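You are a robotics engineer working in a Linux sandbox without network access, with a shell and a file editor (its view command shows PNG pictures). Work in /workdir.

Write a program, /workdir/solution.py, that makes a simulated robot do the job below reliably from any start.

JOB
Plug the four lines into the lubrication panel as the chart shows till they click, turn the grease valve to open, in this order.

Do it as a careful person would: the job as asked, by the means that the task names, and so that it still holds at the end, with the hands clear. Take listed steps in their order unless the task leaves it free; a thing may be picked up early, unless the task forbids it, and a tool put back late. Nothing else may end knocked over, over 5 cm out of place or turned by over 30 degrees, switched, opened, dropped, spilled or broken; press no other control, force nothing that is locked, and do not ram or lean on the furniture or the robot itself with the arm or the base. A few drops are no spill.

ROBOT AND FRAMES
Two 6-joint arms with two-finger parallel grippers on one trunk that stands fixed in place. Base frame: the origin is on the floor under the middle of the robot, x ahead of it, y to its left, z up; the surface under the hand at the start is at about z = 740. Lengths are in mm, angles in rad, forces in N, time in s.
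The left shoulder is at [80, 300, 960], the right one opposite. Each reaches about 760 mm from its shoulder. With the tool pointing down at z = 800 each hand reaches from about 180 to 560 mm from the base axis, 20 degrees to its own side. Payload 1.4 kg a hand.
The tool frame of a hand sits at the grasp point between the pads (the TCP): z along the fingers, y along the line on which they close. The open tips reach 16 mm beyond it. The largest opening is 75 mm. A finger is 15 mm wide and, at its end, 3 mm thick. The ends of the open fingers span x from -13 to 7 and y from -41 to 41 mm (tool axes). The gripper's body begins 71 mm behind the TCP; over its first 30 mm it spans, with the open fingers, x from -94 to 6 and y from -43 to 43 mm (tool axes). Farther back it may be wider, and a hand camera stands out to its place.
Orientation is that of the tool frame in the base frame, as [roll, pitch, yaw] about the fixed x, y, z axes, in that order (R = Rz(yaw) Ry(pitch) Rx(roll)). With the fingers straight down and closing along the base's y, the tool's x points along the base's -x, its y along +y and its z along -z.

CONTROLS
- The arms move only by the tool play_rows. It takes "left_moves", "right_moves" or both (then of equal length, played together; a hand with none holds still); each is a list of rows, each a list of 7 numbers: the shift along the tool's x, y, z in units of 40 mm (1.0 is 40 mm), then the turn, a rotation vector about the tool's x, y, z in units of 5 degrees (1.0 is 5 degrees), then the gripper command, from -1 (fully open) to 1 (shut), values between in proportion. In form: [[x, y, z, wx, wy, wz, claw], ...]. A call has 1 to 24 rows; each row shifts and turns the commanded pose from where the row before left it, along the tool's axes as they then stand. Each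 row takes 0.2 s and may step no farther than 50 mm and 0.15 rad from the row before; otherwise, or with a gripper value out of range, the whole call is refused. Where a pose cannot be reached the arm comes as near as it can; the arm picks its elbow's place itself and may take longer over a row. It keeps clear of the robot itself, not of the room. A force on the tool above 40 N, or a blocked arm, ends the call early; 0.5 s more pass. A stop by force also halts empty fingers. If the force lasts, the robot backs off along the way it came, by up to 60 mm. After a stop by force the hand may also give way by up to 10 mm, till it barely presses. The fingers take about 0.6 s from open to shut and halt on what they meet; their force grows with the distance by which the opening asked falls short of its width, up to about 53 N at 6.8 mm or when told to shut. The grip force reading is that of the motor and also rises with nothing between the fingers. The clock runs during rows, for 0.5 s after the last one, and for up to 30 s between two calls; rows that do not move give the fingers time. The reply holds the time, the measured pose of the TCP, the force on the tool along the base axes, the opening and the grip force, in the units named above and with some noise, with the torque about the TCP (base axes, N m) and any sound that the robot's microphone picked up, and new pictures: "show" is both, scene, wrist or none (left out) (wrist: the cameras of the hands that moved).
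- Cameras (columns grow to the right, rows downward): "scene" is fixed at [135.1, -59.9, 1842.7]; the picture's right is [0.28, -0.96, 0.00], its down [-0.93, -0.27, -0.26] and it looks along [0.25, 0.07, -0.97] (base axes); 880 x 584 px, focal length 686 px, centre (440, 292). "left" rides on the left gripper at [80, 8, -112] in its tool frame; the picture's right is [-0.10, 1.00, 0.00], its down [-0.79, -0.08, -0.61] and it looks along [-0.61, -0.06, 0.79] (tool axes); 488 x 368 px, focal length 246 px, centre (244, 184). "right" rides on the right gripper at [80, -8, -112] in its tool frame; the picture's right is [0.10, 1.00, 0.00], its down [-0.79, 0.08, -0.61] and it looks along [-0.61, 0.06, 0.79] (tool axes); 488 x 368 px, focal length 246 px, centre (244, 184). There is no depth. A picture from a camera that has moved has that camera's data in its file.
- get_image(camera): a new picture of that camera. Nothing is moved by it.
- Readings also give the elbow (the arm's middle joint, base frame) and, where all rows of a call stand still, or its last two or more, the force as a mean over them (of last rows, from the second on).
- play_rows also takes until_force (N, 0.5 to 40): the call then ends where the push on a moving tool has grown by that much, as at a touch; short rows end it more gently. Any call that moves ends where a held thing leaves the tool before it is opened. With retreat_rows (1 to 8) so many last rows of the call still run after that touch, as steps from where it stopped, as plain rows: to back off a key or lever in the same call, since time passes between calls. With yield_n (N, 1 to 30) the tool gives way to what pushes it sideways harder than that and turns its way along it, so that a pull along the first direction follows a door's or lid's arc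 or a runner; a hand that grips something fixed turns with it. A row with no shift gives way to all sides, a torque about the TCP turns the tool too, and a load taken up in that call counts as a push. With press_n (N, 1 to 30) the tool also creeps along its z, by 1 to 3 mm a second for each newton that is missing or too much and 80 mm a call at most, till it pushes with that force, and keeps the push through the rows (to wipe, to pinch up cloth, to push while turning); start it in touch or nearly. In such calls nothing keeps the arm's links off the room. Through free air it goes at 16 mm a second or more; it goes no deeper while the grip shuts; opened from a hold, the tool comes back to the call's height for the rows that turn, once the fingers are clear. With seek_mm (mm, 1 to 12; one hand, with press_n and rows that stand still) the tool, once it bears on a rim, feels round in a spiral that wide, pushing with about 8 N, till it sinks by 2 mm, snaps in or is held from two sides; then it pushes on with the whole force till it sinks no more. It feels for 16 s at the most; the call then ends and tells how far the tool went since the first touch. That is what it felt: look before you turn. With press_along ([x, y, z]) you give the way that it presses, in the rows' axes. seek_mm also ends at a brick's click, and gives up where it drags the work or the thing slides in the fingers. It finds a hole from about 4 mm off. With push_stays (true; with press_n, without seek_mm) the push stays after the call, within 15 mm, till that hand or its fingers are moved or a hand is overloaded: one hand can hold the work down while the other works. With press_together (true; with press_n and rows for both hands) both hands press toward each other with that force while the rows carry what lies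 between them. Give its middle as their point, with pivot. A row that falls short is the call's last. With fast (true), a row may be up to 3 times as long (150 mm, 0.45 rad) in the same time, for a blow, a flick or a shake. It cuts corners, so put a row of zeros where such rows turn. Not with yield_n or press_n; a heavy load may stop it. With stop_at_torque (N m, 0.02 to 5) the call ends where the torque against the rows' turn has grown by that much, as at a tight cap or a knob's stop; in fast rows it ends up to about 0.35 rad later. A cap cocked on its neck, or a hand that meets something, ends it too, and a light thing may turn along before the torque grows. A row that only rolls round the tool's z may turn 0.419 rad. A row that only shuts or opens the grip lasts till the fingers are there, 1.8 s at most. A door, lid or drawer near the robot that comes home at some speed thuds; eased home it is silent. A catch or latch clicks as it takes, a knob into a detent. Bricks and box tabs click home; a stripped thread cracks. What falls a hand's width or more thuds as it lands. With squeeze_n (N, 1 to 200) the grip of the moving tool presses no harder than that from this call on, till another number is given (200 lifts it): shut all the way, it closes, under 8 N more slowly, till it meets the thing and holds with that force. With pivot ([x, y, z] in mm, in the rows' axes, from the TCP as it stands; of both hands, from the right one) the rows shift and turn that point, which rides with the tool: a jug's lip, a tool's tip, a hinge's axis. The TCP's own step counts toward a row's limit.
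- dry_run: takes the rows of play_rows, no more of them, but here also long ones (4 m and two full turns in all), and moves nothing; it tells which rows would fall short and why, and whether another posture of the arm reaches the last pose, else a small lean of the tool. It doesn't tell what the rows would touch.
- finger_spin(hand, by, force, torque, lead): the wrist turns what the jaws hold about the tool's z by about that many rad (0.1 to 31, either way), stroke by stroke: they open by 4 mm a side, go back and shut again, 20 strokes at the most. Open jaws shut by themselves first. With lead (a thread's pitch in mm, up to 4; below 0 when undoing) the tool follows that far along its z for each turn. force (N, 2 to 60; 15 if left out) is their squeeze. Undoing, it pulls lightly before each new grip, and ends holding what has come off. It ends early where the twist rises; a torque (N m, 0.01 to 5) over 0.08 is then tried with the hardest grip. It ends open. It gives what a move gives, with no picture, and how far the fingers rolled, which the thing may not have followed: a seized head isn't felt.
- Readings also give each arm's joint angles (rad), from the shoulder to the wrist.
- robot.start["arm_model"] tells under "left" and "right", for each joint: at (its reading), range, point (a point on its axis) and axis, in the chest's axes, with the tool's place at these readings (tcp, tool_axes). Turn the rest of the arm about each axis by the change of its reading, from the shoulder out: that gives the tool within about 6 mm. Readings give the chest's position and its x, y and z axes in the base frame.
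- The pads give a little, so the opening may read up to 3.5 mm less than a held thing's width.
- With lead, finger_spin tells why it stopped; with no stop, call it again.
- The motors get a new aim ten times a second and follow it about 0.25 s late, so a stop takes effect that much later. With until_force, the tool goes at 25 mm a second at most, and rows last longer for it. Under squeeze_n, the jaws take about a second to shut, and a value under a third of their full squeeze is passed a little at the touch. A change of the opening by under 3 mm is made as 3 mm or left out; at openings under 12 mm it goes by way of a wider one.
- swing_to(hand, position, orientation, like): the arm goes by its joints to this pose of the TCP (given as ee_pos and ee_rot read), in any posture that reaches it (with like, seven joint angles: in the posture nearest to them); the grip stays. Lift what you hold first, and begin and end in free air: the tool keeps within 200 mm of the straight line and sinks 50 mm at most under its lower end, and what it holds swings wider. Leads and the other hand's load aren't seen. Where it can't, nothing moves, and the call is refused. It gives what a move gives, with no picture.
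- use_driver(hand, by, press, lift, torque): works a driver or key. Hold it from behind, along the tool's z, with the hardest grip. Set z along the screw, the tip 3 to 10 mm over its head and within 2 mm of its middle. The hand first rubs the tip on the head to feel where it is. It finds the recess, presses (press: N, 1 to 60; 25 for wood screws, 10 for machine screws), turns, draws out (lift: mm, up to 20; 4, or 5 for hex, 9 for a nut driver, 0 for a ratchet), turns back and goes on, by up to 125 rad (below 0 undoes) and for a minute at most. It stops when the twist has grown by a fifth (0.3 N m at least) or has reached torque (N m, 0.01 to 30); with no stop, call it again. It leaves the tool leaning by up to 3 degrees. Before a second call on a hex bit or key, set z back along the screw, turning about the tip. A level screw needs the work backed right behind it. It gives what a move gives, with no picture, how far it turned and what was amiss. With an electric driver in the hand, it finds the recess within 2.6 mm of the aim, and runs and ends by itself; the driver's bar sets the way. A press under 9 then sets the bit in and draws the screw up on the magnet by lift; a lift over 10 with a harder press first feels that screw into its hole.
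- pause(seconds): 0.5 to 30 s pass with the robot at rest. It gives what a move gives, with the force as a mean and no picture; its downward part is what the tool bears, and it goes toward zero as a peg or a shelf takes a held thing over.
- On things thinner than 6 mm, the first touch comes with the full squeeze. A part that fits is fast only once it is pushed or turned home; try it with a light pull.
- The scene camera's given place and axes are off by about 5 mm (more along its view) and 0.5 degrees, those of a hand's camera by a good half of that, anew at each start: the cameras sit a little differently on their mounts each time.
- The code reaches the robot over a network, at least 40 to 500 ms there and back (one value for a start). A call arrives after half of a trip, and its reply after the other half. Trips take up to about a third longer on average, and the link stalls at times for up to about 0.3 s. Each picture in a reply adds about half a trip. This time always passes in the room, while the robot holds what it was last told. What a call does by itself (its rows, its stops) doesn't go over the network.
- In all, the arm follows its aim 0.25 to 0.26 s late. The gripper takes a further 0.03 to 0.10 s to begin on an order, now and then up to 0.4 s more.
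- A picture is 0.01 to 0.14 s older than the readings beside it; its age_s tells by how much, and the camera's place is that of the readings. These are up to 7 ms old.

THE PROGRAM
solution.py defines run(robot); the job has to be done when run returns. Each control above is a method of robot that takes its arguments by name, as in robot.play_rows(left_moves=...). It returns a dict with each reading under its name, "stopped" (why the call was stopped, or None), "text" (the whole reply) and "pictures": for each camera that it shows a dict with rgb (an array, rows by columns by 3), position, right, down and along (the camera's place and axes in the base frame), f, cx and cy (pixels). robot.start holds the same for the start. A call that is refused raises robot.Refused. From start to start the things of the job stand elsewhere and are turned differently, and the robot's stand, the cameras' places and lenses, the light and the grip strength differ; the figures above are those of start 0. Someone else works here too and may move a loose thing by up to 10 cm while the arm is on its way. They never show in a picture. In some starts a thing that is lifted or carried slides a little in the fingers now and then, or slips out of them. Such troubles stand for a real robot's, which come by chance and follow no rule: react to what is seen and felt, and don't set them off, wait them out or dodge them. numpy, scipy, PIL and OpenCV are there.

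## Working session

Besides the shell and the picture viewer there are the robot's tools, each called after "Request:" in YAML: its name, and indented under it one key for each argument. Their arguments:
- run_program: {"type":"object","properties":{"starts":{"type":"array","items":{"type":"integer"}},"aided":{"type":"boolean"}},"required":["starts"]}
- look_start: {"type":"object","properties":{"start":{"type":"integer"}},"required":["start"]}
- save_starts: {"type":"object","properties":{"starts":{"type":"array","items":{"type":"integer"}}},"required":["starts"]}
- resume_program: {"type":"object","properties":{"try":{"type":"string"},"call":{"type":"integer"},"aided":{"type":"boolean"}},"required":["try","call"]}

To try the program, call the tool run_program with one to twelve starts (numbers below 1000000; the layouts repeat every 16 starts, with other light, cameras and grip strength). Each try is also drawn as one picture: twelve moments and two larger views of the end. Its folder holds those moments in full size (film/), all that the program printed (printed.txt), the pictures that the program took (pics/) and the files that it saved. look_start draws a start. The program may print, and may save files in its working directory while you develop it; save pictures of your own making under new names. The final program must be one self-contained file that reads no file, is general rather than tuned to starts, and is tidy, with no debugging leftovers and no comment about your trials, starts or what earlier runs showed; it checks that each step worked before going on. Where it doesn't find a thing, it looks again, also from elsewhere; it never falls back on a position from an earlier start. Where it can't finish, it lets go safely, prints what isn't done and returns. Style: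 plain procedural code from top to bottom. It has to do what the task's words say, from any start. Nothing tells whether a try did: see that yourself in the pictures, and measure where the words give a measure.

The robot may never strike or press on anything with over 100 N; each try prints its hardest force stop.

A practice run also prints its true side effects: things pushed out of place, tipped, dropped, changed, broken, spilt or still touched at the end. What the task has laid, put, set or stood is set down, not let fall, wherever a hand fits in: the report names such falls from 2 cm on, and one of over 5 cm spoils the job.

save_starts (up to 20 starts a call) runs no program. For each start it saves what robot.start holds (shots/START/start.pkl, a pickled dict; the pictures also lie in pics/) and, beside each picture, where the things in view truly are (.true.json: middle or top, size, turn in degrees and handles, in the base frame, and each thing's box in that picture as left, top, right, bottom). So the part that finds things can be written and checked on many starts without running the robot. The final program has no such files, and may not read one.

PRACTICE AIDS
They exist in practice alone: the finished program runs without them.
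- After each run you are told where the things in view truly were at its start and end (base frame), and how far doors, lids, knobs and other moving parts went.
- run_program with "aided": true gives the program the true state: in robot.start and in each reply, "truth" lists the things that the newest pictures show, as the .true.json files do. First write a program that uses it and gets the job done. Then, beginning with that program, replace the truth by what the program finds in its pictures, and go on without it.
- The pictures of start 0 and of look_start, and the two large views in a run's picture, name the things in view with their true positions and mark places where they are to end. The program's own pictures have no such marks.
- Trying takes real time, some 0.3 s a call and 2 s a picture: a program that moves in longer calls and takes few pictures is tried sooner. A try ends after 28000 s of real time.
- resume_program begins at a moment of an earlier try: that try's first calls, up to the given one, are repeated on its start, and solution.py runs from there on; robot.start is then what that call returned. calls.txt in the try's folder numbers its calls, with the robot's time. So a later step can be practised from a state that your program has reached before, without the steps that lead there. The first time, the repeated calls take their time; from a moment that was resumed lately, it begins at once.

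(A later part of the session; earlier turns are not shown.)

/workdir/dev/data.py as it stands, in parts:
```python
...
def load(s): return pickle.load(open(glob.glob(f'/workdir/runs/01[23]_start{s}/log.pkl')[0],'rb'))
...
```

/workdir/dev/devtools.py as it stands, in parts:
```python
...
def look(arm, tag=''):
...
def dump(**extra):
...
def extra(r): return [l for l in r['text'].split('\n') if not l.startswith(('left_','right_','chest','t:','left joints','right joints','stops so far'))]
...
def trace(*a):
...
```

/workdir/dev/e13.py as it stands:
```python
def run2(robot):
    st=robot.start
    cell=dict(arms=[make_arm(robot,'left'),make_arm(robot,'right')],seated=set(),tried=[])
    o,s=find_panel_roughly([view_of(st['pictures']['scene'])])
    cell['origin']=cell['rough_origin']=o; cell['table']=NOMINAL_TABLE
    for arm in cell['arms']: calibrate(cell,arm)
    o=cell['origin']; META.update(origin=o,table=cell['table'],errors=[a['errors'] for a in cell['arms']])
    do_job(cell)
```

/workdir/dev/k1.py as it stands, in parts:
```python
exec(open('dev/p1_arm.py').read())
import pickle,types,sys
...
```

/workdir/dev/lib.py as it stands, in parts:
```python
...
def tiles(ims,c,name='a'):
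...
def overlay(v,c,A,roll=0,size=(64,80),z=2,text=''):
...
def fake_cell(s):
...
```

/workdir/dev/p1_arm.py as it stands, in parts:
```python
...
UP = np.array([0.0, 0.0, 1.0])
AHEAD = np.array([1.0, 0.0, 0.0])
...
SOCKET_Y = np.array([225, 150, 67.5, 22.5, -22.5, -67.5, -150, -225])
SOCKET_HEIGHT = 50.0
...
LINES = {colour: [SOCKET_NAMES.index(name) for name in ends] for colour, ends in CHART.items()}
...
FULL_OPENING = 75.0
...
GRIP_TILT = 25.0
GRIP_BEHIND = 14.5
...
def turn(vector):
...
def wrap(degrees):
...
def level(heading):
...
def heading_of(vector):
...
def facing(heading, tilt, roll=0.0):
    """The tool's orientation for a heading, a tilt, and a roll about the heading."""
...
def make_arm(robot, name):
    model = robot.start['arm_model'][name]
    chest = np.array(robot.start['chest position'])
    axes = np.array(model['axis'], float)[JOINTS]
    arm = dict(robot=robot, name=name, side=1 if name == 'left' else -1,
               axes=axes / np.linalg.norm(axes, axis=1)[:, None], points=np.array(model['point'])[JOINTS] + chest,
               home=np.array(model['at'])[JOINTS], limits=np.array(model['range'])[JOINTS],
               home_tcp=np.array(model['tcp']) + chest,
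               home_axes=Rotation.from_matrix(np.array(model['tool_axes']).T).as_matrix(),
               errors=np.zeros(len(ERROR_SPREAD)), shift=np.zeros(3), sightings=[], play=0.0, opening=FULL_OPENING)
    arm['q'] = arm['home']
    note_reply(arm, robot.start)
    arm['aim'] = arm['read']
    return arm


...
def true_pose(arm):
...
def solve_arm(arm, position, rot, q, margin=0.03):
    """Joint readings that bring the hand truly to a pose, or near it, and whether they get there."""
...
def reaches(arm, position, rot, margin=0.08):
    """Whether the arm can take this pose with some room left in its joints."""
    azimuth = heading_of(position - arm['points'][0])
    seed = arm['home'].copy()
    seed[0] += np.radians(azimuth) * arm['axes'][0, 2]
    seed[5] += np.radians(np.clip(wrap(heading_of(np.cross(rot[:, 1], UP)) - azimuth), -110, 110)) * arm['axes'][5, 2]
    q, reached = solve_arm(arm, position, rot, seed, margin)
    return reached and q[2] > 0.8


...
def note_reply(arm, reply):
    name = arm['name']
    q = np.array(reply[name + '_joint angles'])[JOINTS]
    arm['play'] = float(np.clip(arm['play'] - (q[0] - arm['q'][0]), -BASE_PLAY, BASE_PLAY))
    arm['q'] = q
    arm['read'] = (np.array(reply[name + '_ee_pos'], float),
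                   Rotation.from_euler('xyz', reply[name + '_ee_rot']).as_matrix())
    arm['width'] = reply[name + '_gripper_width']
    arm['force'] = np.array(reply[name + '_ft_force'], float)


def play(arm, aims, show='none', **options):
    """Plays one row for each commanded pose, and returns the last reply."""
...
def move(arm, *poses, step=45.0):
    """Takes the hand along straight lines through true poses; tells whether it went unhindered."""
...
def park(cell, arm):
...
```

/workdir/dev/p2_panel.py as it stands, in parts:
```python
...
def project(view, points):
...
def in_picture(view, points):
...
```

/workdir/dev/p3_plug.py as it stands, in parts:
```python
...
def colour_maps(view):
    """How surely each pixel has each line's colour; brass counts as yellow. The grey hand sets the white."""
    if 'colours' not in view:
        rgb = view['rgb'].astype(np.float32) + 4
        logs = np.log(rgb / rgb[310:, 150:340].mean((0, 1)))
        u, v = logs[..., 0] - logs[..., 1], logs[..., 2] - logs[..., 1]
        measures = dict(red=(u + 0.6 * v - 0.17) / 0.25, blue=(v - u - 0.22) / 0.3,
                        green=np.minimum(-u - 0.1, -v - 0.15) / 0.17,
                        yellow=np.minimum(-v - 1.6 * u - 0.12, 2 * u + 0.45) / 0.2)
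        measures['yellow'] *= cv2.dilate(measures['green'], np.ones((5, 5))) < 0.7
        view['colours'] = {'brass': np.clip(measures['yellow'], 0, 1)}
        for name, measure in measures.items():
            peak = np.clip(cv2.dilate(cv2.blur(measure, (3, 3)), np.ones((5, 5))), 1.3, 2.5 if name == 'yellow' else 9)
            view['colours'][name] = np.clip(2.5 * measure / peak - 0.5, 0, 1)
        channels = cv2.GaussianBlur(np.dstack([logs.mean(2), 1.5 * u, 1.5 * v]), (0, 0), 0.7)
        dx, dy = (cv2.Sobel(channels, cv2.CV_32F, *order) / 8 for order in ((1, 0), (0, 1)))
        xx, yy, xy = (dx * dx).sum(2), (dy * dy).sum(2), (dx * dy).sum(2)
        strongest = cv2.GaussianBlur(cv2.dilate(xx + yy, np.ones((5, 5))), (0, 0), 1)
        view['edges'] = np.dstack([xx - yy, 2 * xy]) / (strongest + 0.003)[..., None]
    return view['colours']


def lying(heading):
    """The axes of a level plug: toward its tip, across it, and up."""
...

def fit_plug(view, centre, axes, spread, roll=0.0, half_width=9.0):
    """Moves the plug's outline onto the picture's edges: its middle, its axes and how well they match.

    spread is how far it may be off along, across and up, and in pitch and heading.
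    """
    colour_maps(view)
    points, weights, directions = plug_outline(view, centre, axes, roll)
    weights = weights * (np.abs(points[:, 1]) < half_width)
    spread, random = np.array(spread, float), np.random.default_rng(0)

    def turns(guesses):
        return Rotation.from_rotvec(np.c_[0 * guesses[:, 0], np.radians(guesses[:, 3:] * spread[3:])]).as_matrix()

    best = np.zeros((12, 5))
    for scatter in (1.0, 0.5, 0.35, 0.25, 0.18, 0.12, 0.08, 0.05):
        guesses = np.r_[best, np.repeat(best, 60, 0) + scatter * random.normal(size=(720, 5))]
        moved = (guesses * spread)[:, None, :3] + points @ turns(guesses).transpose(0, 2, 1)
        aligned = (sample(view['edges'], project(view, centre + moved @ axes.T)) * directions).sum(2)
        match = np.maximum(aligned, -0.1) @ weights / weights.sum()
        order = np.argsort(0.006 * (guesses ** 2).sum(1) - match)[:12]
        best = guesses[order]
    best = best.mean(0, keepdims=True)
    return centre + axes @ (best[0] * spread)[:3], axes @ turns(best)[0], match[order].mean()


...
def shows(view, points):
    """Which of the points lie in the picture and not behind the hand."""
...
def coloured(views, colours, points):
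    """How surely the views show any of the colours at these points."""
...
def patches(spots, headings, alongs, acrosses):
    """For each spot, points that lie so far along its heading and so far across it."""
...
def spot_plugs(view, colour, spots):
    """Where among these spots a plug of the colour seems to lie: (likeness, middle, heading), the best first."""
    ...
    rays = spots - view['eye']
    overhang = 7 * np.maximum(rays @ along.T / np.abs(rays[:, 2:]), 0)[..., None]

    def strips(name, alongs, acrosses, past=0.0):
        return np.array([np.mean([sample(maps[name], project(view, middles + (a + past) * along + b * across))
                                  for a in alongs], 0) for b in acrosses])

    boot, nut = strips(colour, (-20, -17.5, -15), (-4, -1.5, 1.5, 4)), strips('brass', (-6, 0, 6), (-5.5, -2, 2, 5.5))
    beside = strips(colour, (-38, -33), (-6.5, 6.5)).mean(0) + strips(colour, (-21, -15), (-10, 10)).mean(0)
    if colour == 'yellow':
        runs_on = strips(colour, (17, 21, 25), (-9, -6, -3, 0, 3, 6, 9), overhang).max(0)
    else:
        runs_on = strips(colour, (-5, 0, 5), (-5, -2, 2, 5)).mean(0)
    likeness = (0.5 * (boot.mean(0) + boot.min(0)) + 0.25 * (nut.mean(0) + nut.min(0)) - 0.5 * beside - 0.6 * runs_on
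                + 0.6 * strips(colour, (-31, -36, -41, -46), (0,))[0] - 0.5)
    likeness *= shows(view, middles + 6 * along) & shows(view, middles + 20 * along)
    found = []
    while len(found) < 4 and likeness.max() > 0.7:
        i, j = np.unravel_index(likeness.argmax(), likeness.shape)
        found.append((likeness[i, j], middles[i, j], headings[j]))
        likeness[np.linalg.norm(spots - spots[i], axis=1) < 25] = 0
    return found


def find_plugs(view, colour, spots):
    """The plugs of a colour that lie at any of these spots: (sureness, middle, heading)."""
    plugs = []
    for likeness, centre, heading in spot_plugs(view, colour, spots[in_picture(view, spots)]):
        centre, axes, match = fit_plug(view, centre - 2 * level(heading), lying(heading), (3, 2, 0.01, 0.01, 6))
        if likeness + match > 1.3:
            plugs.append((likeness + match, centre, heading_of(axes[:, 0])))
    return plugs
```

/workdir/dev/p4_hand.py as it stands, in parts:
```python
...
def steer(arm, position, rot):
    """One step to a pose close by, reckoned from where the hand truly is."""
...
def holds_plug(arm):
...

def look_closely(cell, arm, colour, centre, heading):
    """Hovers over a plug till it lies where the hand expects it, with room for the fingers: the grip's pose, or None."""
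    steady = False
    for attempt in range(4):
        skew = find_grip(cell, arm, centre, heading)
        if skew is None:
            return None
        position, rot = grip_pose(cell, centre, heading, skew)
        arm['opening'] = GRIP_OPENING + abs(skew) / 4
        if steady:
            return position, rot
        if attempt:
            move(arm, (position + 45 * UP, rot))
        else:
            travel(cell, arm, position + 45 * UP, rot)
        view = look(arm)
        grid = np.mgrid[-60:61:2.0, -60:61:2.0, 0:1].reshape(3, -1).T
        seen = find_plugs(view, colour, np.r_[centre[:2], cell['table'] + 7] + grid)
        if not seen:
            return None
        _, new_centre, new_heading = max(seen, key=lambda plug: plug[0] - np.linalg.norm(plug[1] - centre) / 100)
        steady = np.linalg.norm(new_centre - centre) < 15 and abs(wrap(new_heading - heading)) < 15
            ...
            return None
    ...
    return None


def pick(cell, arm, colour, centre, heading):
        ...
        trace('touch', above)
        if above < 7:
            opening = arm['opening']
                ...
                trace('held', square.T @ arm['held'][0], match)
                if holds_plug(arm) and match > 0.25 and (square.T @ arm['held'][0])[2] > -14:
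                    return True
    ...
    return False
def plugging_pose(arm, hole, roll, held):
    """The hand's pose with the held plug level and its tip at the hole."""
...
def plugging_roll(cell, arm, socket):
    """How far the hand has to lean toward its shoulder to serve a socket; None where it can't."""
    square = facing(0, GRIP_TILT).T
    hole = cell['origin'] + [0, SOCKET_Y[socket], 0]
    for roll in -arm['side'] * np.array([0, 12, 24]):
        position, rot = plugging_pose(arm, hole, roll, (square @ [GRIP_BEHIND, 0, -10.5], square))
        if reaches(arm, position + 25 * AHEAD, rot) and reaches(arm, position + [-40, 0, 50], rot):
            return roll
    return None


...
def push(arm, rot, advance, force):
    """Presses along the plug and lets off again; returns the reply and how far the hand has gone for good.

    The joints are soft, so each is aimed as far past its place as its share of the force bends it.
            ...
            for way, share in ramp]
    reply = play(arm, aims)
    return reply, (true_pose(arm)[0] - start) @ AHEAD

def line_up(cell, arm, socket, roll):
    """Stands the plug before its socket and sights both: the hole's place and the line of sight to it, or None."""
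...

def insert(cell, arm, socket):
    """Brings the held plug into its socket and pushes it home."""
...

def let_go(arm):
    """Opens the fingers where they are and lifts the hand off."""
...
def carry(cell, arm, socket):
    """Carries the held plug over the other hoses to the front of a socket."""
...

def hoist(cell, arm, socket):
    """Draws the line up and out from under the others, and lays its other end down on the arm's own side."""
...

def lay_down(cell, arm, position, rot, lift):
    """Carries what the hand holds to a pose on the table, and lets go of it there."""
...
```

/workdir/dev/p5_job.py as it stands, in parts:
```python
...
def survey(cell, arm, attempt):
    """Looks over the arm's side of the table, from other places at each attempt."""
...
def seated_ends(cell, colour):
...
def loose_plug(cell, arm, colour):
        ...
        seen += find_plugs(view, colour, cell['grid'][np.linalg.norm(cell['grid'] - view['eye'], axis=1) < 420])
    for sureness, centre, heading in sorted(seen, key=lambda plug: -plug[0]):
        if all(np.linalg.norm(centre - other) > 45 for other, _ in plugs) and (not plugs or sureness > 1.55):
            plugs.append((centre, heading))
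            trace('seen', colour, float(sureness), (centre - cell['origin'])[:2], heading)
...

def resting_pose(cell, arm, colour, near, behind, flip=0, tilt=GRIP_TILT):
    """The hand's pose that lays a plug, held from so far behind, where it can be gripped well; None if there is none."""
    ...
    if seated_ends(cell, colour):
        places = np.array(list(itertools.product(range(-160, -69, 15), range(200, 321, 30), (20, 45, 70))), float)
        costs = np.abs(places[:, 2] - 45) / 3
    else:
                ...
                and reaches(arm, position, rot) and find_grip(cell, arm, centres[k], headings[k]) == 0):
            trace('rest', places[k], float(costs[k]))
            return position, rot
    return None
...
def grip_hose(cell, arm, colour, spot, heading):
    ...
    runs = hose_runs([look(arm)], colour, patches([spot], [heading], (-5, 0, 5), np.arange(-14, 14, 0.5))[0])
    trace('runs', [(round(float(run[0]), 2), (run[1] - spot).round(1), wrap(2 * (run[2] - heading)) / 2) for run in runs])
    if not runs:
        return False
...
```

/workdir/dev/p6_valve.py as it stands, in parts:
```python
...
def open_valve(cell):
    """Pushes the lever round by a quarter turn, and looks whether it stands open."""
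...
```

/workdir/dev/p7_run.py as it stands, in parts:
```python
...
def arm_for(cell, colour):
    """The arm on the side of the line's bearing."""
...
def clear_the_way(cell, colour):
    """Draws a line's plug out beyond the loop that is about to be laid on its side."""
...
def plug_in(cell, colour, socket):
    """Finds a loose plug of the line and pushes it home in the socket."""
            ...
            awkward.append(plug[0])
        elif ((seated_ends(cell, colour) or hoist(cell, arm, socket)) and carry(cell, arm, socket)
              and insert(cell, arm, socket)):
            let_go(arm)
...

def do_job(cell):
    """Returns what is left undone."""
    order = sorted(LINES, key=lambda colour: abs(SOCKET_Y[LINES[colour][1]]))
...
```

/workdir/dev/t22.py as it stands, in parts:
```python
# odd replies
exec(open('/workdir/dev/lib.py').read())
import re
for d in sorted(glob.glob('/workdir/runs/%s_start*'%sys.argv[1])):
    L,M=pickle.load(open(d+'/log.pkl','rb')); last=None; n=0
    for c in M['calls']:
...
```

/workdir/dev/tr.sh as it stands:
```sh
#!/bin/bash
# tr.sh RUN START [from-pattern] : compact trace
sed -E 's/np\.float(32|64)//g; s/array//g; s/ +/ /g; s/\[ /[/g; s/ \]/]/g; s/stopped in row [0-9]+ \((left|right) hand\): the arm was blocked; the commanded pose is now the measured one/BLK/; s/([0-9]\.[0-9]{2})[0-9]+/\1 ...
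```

```bash
cd /workdir
cat > dev/mkset.py <<'E'
# regression set of views with truth
exec(open('/workdir/dev/lib.py').read())
S=[]
for run in sys.argv[1:]:
  for d in sorted(glob.glob('/workdir/runs/%s_start*'%run)):
    L,M=pickle.load(open(d+'/log.pkl','rb')); o=M['origin']; last={}
    for v in L:
        if v['tag'] not in('survey','look_closely') or not v['truth']: continue
        P=[(t['name'].split()[0],np.array(t['centre'])) for t in v['truth'] if t['name'].endswith('plug')]
        key=(v['tag'],tuple((v['eye']/40).round())); sig=np.round(sum(c for _,c in P)/8) if P else 0
        if key in last and np.all(last[key]==sig): continue
        last[key]=sig
        for k in('stance','as_read','truth','errors'): v.pop(k)
        v.update(plugs=P,origin=o,table=M['table'],id=d.split('/')[-1].replace('_start',':')+':%d'%v['n']); S.append(v)
pickle.dump(S,open('/workdir/dev/set.pkl','wb')); print(len(S))
E
cat > dev/t23.py <<'E'
exec(open('/workdir/dev/lib.py').read())
from multiprocessing import Pool
S=pickle.load(open('/workdir/dev/set.pkl','rb'))
def one(k):
    v=dict(S[k]); o=v['origin']; out=[]
    g=o+np.mgrid[-260:120:2.5,-560:560:2.5,0:1].reshape(3,-1).T-43*UP
    g=g[((g[:,0]<o[0]-4)|(np.abs(g[:,1]-o[1])>285))]
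    close=v['tag']!='survey'
    g=g[(np.linalg.norm((g-v['tool'][0])[:,:2],axis=1)<75) if close else (np.linalg.norm(g-v['eye'],axis=1)<420)]
    for col in LINES:
        T=[c+[-2.5,0,-4] for n,c in v['plugs'] if n==col and c[2]<770]
        F=[]
        for l,c,h in spot_plugs(v,col,g[in_picture(v,g)]):
            c,A,m=fit_plug(v,c-2*level(h),lying(h),(3,2,.01,.01,6)); F.append((l,m,c,heading_of(A[:,0])))
        used=set()
        for c in T:
            if np.linalg.norm(g-c,axis=1).min()>4 or (close and np.linalg.norm((c-v['tool'][0])[:2])>45): 
                used|={i for i,f in enumerate(F) if np.linalg.norm(f[2]-c)<16}; continue
            vis=shows(v,(c+np.array([[0,0,0],[25,0,0],[-25,0,0],[0,25,0],[0,-25,0]]))[None]).all()
            hit=[i for i,f in enumerate(F) if np.linalg.norm((f[2]-c)[:2])<14]; used|=set(hit)
            if hit: out.append(('T',k,col,close,*F[hit[0]],vis))
            elif vis: out.append(('T',k,col,close,0,0,c,0,vis))
        out+=[('F',k,col,close,*f,True) for i,f in enumerate(F) if i not in used]
    return out
R=sum(Pool(2).map(one,range(len(S))),[])
for col in LINES:
    for close in(False,True):
        t=np.array([r[4]+r[5] for r in R if r[0]=='T' and r[2]==col and r[3]==close and r[8]]); f=np.sort([r[4]+r[5] for r in R if r[0]=='F' and r[2]==col and r[3]==close])[::-1]
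        print(col,'close' if close else 'survey',len(t),'pct',np.percentile(t,[5,15,50]),'<1.3:',(t<1.3).sum(),'false',f[:6])
bad=sorted([r for r in R if r[0]=='T' and r[8] and r[4]+r[5]<1.4],key=lambda r:r[4]+r[5])[:36]+sorted([r for r in R if r[0]=='F' and r[4]+r[5]>1.3],key=lambda r:-r[4]-r[5])[:24]
ims=[]
for r in bad:
    v=dict(S[r[1]]); u=project(v,r[6]); im=cv2.getRectSubPix(v['rgb'],(100,100),tuple(map(float,u))).copy()
    if r[4]: cv2.arrowedLine(im,(50,50),tuple((project(v,r[6]+25*level(r[7]))-u+50).astype(int).tolist()),(255,0,255),1)
    cv2.putText(im,'%s%s %.1f+%.1f'%(r[0],r[2][0],r[4],r[5]),(1,10),0,.38,(255,255,255),1); cv2.putText(im,v['id'][1:],(1,97),0,.38,(255,255,255),1); ims.append(im)
if ims: tiles(ims,12)
E
python3 dev/mkset.py 017; time python3 dev/t23.py
```

```text
287
red survey 89 pct [0.   1.24 1.8 ] <1.3: 15 false [1.75 1.73 1.72 1.52 1.48 1.4 ]
red close 20 pct [0.   1.09 1.49] <1.3: 6 false []
blue survey 128 pct [1.35 1.56 1.83] <1.3: 4 false [1.42 1.35 1.27 1.24 1.2  1.2 ]
blue close 13 pct [1.88 1.96 2.04] <1.3: 0 false []
yellow survey 141 pct [0.   1.18 1.83] <1.3: 25 false [1.81 1.78 1.72 1.69 1.64 1.62]
yellow close 18 pct [0.   0.64 1.56] <1.3: 4 false [1.61 1.34 1.23 1.21 1.21 1.2 ]
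green survey 126 pct [0.   1.36 1.87] <1.3: 17 false [1.34 1.29 1.2  1.16 1.14 1.14]
green close 18 pct [1.76 1.82 1.98] <1.3: 0 false []
real	0m59.488s
user	1m47.800s
sys	0m2.903s
```

View /workdir/v/a.png

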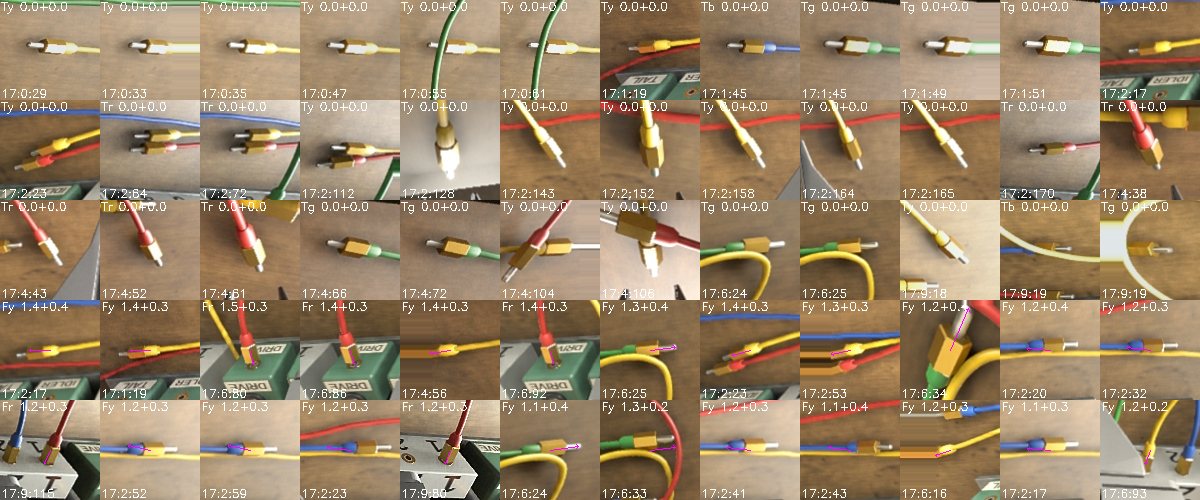

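```bash
cd /workdir; cp dev/p3_plug.py dev/p3_old.py; python3 - <<'E'
p='dev/p3_plug.py'; s=open(p).read()
a=s.index("        view['colours'] = {'brass'"); b=s.index("        channels = cv2.GaussianBlur")
s=s[:a]+'''        palest = logs.min(2)
        glint = np.clip((palest - cv2.morphologyEx(palest, cv2.MORPH_OPEN, np.ones((13, 13)))) / 0.2 - 0.5, 0, 1)
        glint *= np.clip((rgb.max(2) - 200) / 30, 0, 1)
        view['colours'] = {'brass': np.maximum(np.clip(measures['yellow'], 0, 1), glint)}
        for name, measure in measures.items():
            peak = np.clip(cv2.dilate(cv2.blur(measure, (3, 3)), np.ones((5, 5))), 1.3, 2.5)
            plain = np.clip(2.5 * measure / peak - 0.5, 0, 1)
            view['colours'][name] = np.maximum(plain, glint * cv2.dilate(cv2.blur(plain, (2, 2)), np.ones((7, 7))))
'''+s[b:]
a=s.index("    beside = strips("); b=s.index("    likeness *= shows")
s=s[:a]+'''    hose = strips(colour, (-31, -36, -41, -46), (-3, 0, 3)).max(0)
    beside = strips(colour, (-38, -33), (-7, 7)).min(0) + strips(colour, (-21, -15), (-10.5, 10.5)).mean(0)
    if colour == 'yellow':
        wrong = strips(colour, (19, 22, 25), (-9, -6, -3, 0, 3, 6, 9), overhang).max(0)
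        wrong += 2 * sum(strips(other, (-20, -14, -8, -2, 4), (-3, 3)).mean(0) for other in set(LINES) - {colour})
    else:
        wrong = strips(colour, (-3, 1, 5), (-5, -2, 2, 5)).mean(0)
    likeness = (0.5 * (boot.mean(0) + boot.min(0)) + 0.25 * (nut.mean(0) + nut.min(0)) + 0.6 * hose
                - 0.5 * beside - 0.6 * wrong - 0.5)
'''+s[b:]
open(p,'w').write(s)
p='dev/t23.py'; s=open(p).read()
s=s.replace("F.append((l,m,c,heading_of(A[:,0])))","\n            if c[0]<o[0]+2 or abs(c[1]-o[1])>285: F.append((l,m,c,heading_of(A[:,0])))")
s=s.replace("if np.linalg.norm(g-c,axis=1).min()>4 or","if np.linalg.norm((g-c)[:,:2],axis=1).min()>4 or")
open(p,'w').write(s)
E
python3 dev/t23.py
```

```text
red survey 94 pct [1.6  1.74 1.94] <1.3: 0 false [1.26 1.26 1.25 1.23 1.22 1.21]
red close 22 pct [1.58 1.66 1.86] <1.3: 0 false [0.94]
blue survey 128 pct [1.61 1.69 1.91] <1.3: 0 false [1.26 1.26 1.25 1.25 1.24 1.24]
blue close 13 pct [1.93 1.98 2.09] <1.3: 0 false []
yellow survey 142 pct [1.35 1.76 1.96] <1.3: 6 false [1.79 1.78 1.74 1.73 1.72 1.63]
yellow close 18 pct [1.35 1.73 1.9 ] <1.3: 1 false [1.65 1.46 1.34 1.34 1.31 1.3 ]
green survey 126 pct [1.36 1.6  2.  ] <1.3: 6 false [1.16 1.14 1.07 1.05 1.02 0.96]
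green close 18 pct [1.93 1.98 2.03] <1.3: 0 false []
```

View /workdir/v/a.png

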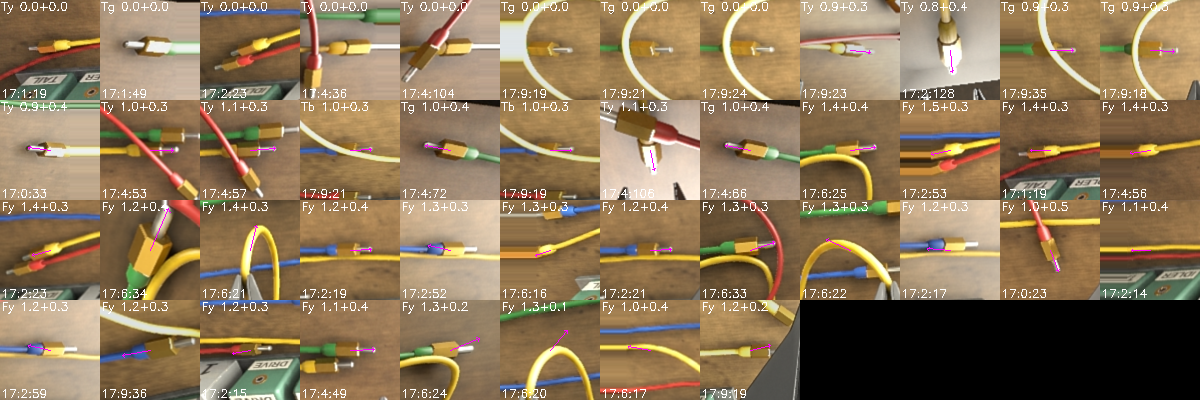

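```bash
cd /workdir; python3 - <<'E'
p='dev/p3_plug.py'; s=open(p).read()
s=s.replace("""        wrong += 2 * sum(strips(other, (-20, -14, -8, -2, 4), (-3, 3)).mean(0) for other in set(LINES) - {colour})
""","""        wrong += 2.5 * sum(strips(other, range(-38, 5, 7), (-3, 3)).mean(0) for other in set(LINES) - {colour})
        wrong += 0.6 * (1 - nut.min(0))
""")
s=s.replace("shows(view, middles + 20 * along)","shows(view, middles + 30 * along)")
s=s.replace("def find_plugs(view, colour, spots):","def find_plugs(view, colour, spots):")
open(p,'w').write(s)
p='dev/p5_job.py'; s=open(p).read()
s=s.replace("""    for sureness, centre, heading in sorted(seen, key=lambda plug: -plug[0]):
        if all(""","""    for sureness, centre, heading in sorted(seen, key=lambda plug: -plug[0]):
        on_table = centre[0] < cell['origin'][0] + 2 or abs(centre[1] - cell['origin'][1]) > 280
        if on_table and all(""").replace("(not plugs or sureness > 1.55)","(not plugs or sureness > 1.6)")
open(p,'w').write(s)
p='dev/p1_arm.py'; s=open(p).read()
s=s.replace("return reached and q[2] > 0.8","return reached and 0.8 < q[2] < 2.55")
open(p,'w').write(s)
E
python3 dev/t23.py | grep -v -E '^(red|blue)'; cat > dev/t24.py <<'E'
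exec(open('/workdir/dev/lib.py').read())
def why(arm,position,rot):
    azimuth = heading_of(position - arm['points'][0]); seed = arm['home'].copy()
    seed[0] += np.radians(azimuth) * arm['axes'][0, 2]
    seed[5] += np.radians(np.clip(wrap(heading_of(np.cross(rot[:, 1], UP)) - azimuth), -110, 110)) * arm['axes'][5, 2]
    return solve_arm(arm, position, rot, seed, .08)
for s in (1,2,5,14,7):
    cell,E=fake_cell(s); o=cell['origin']
    for a in cell['arms']:
        sd=a['side']; row=[]
        for xs,ys,sy in ((-80,400,-22),(-150,430,-22),(-120,370,67)):
            S=o+[xs,sd*ys,0]; F=o+[-90,sd*sy,0]; r=''
            for share,h,t,hd in ((0,585,90,None),(.15,490,80,-15),(.45,380,60,-40),(.8,240,40,-50),(1,120,25,-50)):
                p=np.r_[(S+share*(F-S))[:2],cell['table']+h]; az=heading_of(p-a['points'][0])
                q,ok=why(a,p,facing(az if hd is None else sd*hd,t)); r+='+' if ok and .8<q[2]<2.55 else 'e' if ok else '-'
                if not ok and xs==-80: print('   ',h,q)
            row.append(r)
        print(s,o[:2].round(),a['name'],row)
cell,E=fake_cell(1); a=cell['arms'][1]; square = facing(0, GRIP_TILT).T
for roll in (12,24,30,36):
    p,rot=plugging_pose(a,cell['origin']+[0,22.5,0],roll,(square @ [GRIP_BEHIND, 0, -10.5], square)); print(roll,why(a,p+25*AHEAD,rot),why(a,p+[-40,0,50],rot))
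E
python3 dev/t24.py
```

```text
yellow survey 142 pct [1.02 1.51 1.9 ] <1.3: 14 false [1.74 1.7  1.69 1.64 1.56 1.46]
yellow close 18 pct [1.03 1.52 1.77] <1.3: 2 false [1.23 1.09 1.07 1.01 1.   0.99]
green survey 126 pct [1.36 1.57 2.  ] <1.3: 6 false [1.16 1.14 1.07 1.05 1.02 0.96]
green close 18 pct [1.93 1.98 2.03] <1.3: 0 false []
1 [517. 111.] left ['+++++', '+++++', '+++++']
    120 [0.84 1.13 0.65 1.01 1.53 0.02]
1 [517. 111.] right ['++++-', '++++-', '+++++']
2 [416.  60.] left ['+++++', '+++++', '+++++']
2 [416.  60.] right ['+++++', '+++++', '+++++']
5 [518. -91.] left ['+++++', '+++++', '+++++']
5 [518. -91.] right ['+++++', '+++++', '+++++']
14 [417.  60.] left ['+++++', '+++++', '+++++']
14 [417.  60.] right ['+++++', '+++++', '+++++']
7 [518.   9.] left ['+++++', '+++++', '+++++']
7 [518.   9.] right ['+++++', '+++++', '+++++']
12 (array([0.74, 1.38, 0.65, 1.03, 1.69, 0.8 ]), False) (array([0.82, 1.04, 0.83, 0.86, 1.73, 0.88]), True)
24 (array([0.69, 1.19, 0.8 , 0.58, 1.54, 0.84]), True) (array([0.78, 0.87, 1.21, 0.49, 1.58, 0.91]), True)
30 (array([0.67, 1.12, 0.98, 0.4 , 1.46, 0.87]), True) (array([0.75, 0.83, 1.35, 0.33, 1.51, 0.93]), True)
36 (array([0.65, 1.08, 1.12, 0.23, 1.38, 0.9 ]), True) (array([0.73, 0.79, 1.47, 0.16, 1.43, 0.97]), True)
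```

```bash
cd /workdir; python3 - <<'E'
p='dev/p3_plug.py'; s=open(p).read()
s=s.replace("wrong += 0.6 * (1 - nut.min(0))","wrong += 0.25 * (1 - nut.min(0))")
s=s.replace("roll=0.0, half_width=9.0):","roll=0.0, half_width=9.0, front=30.0):").replace("weights * (np.abs(points[:, 1]) < half_width)","weights * (np.abs(points[:, 1]) < half_width) * (points[:, 0] < front)")
open(p,'w').write(s)
E
cat > dev/t25.py <<'E'
exec(open('/workdir/dev/lib.py').read())
S=pickle.load(open('/workdir/dev/set.pkl','rb')); R=[];ims=[]
for v in S:
    if v['tag']!='survey': continue
    v=dict(v); o=v['origin']
    for n,c in v['plugs']:
        if abs(c[2]-790)>2: continue
        k=np.abs(o[1]+SOCKET_Y-c[1]).argmin(); home=o+[-10,SOCKET_Y[k],0]
        if abs(home[1]-v['eye'][1])>170 or not shows(v,(home+np.array([[10,0,0],[-25,0,0],[0,10,0],[0,-10,0]]))[None]).all(): continue
        true=round((o[0]+2.5-20)/50)*50+20-10-c[0]
        c2,A,m=fit_plug(v,home-3*AHEAD,np.eye(3),(4,1,1,.01,.01),front=11)
        col=coloured([v],[n],patches([c2],[0.],(-15,-19,-24,-30),(-2,0,2))).mean()
        R.append((true,home[0]-c2[0],m,col,k))
        if abs(R[-1][1]-true)>2.5 or true>4 or col<.7: ims.append(overlay(v,c2,A,size=(50,60),text='%.0f %.1f %.2f'%(true,R[-1][1],m)))
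R=np.array(R); e=R[:,1]-R[:,0]; print(len(R),np.percentile(e,[0,2,10,50,90,98,100]),np.percentile(R[:,2:4],[0,5,50],axis=0))
print(R[R[:,0]>4][:,:2].T); print(np.percentile(R[R[:,0]<4][:,1],[50,90,98,100]))
tiles(ims[:24],12)
E
python3 dev/t25.py
```

```text
47 [-1.49 -1.03 -0.42  1.6   2.96  3.19  3.24] [[0.25 0.66]
 [0.34 0.78]
 [0.44 0.99]]
[]
[2.29 3.97 4.24 4.26]
```

View /workdir/v/a.png

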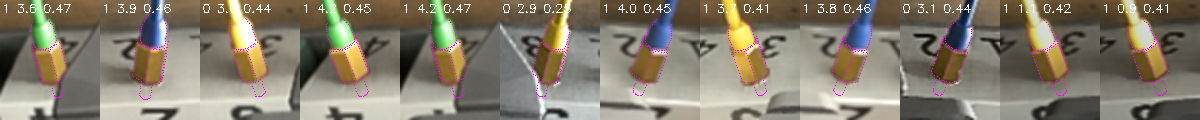

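```bash
cd /workdir; python3 - <<'E'
p='dev/p3_plug.py'; s=open(p).read()
s=s.replace("roll=0.0, half_width=9.0, front=30.0):","roll=0.0, half_width=9.0):").replace(" * (points[:, 0] < front)","")
open(p,'w').write(s)

p='dev/p1_arm.py'; s=open(p).read()
s=s.replace("""    arm['force'] = np.array(reply[name + '_ft_force'], float)
""","""    arm['force'] = np.array(reply[name + '_ft_force'], float)
    arm['clicked'] = arm['clicked'] or 'snap' in reply.get('text', '')
""").replace("sightings=[], play=0.0, opening=FULL_OPENING)","sightings=[], play=0.0, opening=FULL_OPENING,\n               clicked=False)")
open(p,'w').write(s)

p='dev/p4_hand.py'; s=open(p).read()
s=s.replace("if above < 7:","if above < 10:").replace("match > 0.25 and (square.T @ arm['held'][0])[2] > -14:","match > 0.12 and (square.T @ arm['held'][0])[2] > -14.5:")
s=s.replace('''    """How far the hand has to lean toward its shoulder to serve a socket; None where it can't."""''','''    """How far the hand has to lean toward its shoulder to serve a socket."""''')
s=s.replace("np.array([0, 12, 24]):","np.array([0, 12, 22, 32]):").replace("""rot) and reaches(arm, position + [-40, 0, 50], rot):
            return roll
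    return None
""","""rot) and reaches(arm, position + [-40, 0, 50], rot):
            break
    return roll
""")
s=s.replace('''    """Presses along the plug and lets off again; returns the reply and how far the hand has gone for good.
''','''    """Presses along the plug and lets off again; tells how far the hand has gone for good.
''').replace("""    reply = play(arm, aims)
    return reply, (true_pose(arm)[0] - start) @ AHEAD""","""    play(arm, aims)
    return (true_pose(arm)[0] - start) @ AHEAD""")
a=s.index('def insert('); b=s.index('def let_go(')
s=s[:a]+'''def push_home(arm, position, rot):
    """Pushes a plug that has entered its socket till it clicks, rocking it in case it sits aslant in the fingers."""
    for force, pitch in ((22, 0), (26, 7), (28, 0), (28, -5), (28, 13)):
        lean = turn([0, -np.radians(pitch), 0])
        nut = rot @ arm['held'][0]
        advance = position + nut - lean @ nut - true_pose(arm)[0]
        push(arm, lean @ rot, np.r_[max(15 + advance[0], 3), 0, 0.7 * advance[2] * bool(pitch)], force)
        trace('push', force, pitch, true_pose(arm)[0] - position, arm['clicked'])
        if arm['clicked'] or not holds_plug(arm):
            break
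    if arm['clicked']:
        return push(arm, rot, -4 * AHEAD, -8) > -6
    push(arm, rot, -15 * AHEAD, -18)
    trace('tug', true_pose(arm)[0] - position)
    return holds_plug(arm) and (true_pose(arm)[0] - position) @ AHEAD > 10


def insert(cell, arm, socket):
    """Brings the held plug into its socket and pushes it home."""
    roll, entries, arm['clicked'] = plugging_roll(cell, arm, socket), 0, False
    for across, up in ((0, 0), (0, 1.5), (0, -1.5), (1.5, 0), (-1.5, 0), (0, 3.5)):
        sighted = line_up(cell, arm, socket, roll)
        if sighted is None:
            break
        hole, ray = sighted
        position, rot = plugging_pose(arm, hole + [0, across, up], roll, arm['held'])
        for before in (16, 10, 6.5, 4.5, 3, 1.5):
            steer(arm, position - before * AHEAD - min(before, 4.5) * (ray - AHEAD), rot)
        look(arm, 'mouth')
        push(arm, rot, position + 2 * ray + 3 * AHEAD - true_pose(arm)[0], 8)
        trace('entry', true_pose(arm)[0] - position)
        if (true_pose(arm)[0] - position) @ AHEAD > 3:
            if push_home(arm, position, rot):
                return True
            entries += 1
        move(arm, (np.r_[position[0] - 20, true_pose(arm)[0][1:]], rot), step=8)
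        if entries > 1:
            break
    return False


'''+s[b:]
a=s.index('def hoist('); b=s.index('def lay_down(')
s=s[:a]+'''def hoist(cell, arm, spot, socket):
    """Draws the line up and out from under the others, and lays it down again from the spot toward the socket."""
    position, rot = true_pose(arm)
    heading = heading_of(np.cross(rot[:, 1], UP))
    origin, inward = cell['origin'], -arm['side']
    out = position + 130 * level(heading)
    out = np.array([np.clip(out[0], 350, origin[0] - 60), np.clip(out[1], origin[1] - 470, origin[1] + 470), 0])
    outward = heading_of(out - arm['points'][0])
    run = origin + [-90, SOCKET_Y[socket], 0] - spot
    top = (spot + 25 * AHEAD, 585, heading_of(spot - arm['points'][0]), 90)
    for point, height, heading, tilt in ((out, 170, outward + 0.8 * wrap(heading - outward), 35),
                                         (out, 350, outward + 0.3 * wrap(heading - outward), 60), top, top, top,
                                         (spot + 0.12 * run, 490, 15 * inward, 80),
                                         (spot + 0.45 * run, 380, 40 * inward, 60),
                                         (spot + 0.8 * run, 240, 50 * inward, 40),
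                                         (spot + 0.95 * run, 130, 45 * inward, 30)):
        ok = move(arm, (np.r_[point[:2], cell['table'] + height], facing(heading, tilt)), step=22)
        if not ok: trace('hoist', height, true_pose(arm)[0] - np.r_[point[:2], cell['table'] + height], arm['width'], arm['force'], extra(arm['reply']))
        if not holds_plug(arm):
            return False
    return True


'''+s[b:]
open(p,'w').write(s)

p='dev/p5_job.py'; s=open(p).read()
s=s.replace("def resting_pose(",'''def landing_spot(cell, arm, colour):
    """Where on the arm's side the line's other end will lie clearest of the other lines."""
    places = np.array(list(itertools.product(range(-160, -69, 10), range(350, 431, 20), [4 - SOCKET_HEIGHT])))
    spots = cell['origin'] + places * [1, arm['side'], 1]
    around = patches(spots, np.zeros(len(spots)), range(-39, 40, 3), range(-50, 51, 10))
    costs = 1500 * coloured(cell['views'], set(LINES) - {colour}, around).mean(1)
    return spots[np.argmin(costs + np.abs(places[:, 0] + 105) / 2 + np.abs(places[:, 1] - 390) / 3)]


def resting_pose(''')
s=s.replace("itertools.product(range(-160, -69, 15), range(200, 321, 30), (20, 45, 70))), float)\n        costs = np.abs(places[:, 2] - 45) / 3","itertools.product(range(-160, -69, 15), range(260, 381, 30), (45, 70, 90))), float)\n        costs = np.abs(places[:, 2] - 70) / 3 + np.abs(places[:, 1] - 350) / 5")
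open(p,'w').write(s)

p='dev/p7_run.py'; s=open(p).read()
s=s.replace("""        elif ((seated_ends(cell, colour) or hoist(cell, arm, socket)) and carry(cell, arm, socket)
              and insert(cell, arm, socket)):""","""        elif ((seated_ends(cell, colour) or hoist(cell, arm, landing_spot(cell, arm, colour), socket))
              and carry(cell, arm, socket) and insert(cell, arm, socket)):""")
a=s.index('def do_job(')
s=s[:a]+'''def check_plugs(cell):
    """Looks at the plugged sockets, and strikes off those in which the line's plug doesn't show."""
    for arm in cell['arms']:
        unseen = {socket: colour for colour in LINES for socket in seated_ends(cell, colour)
                  if arm_for(cell, colour) is arm}
        for attempt in range(3):
            if unseen:
                survey(cell, arm, attempt)
            for (socket, colour), view in itertools.product(list(unseen.items()), cell['views']):
                boot = patches([cell['origin'] + [0, SOCKET_Y[socket], 0]], [0.0], (-27, -31, -35), (-2, 0, 2))
                if coloured([view], [colour], boot).mean() > 0.6:
                    unseen.pop(socket, None)
            trace('unseen', unseen)
        cell['seated'] -= set(unseen)
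        park(cell, arm)


def plug_lines(cell):
    """Plugs the short loops first and the long ones round them, and goes over what is missing once more."""
    order = sorted(LINES, key=lambda colour: abs(SOCKET_Y[LINES[colour][1]]))
    for _ in range(2):
        for n, colour in enumerate(order):
            for later in order[n + 1:]:
                if arm_for(cell, later) is arm_for(cell, colour) and not seated_ends(cell, colour) + seated_ends(cell, later):
                    trace('== clear', later)
                    clear_the_way(cell, later)
            for socket in LINES[colour]:
                trace('== plug', colour, socket, arm_for(cell, colour)['reply']['t'])
                if socket not in cell['seated'] and not plug_in(cell, colour, socket):
                    break
        check_plugs(cell)
        if len(cell['seated']) == len(SOCKET_Y):
            return True
    return False


'''
open(p,'w').write(s)
p='dev/e13.py'; s=open(p).read()
s=s.replace("    do_job(cell)\n","    if plug_lines(cell): print('valve',open_valve(cell))\n    print(sorted(cell['seated']))\n")
open(p,'w').write(s)
p='dev/p5_job.py'; s=open(p).read()
s=s.replace("            trace('rest', places[k], float(costs[k]))\n","            trace('rest', places[k])\n").replace("    return spots[np.argmin(costs + np.abs(places[:, 0] + 105) / 2 + np.abs(places[:, 1] - 390) / 3)]","    best = np.argmin(costs + np.abs(places[:, 0] + 105) / 2 + np.abs(places[:, 1] - 390) / 3)\n    trace('land', places[best, :2], float(costs[best]))\n    return spots[best]")
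s=s.replace("    trace('runs', [(round(float(run[0]), 2), (run[1] - spot).round(1), wrap(2 * (run[2] - heading)) / 2) for run in runs])\n","    trace('runs', len(runs))\n")
open(p,'w').write(s)
E
dev/mk.sh dev/p[1-7]_[a-np-z]*.py dev/devtools.py dev/e13.py; mv dev/p3_old.py dev/old_p3.py; dev/mk.sh dev/p[1-7]_*.py dev/devtools.py dev/e13.py
```

```text
1267 solution.py
1267 solution.py
```

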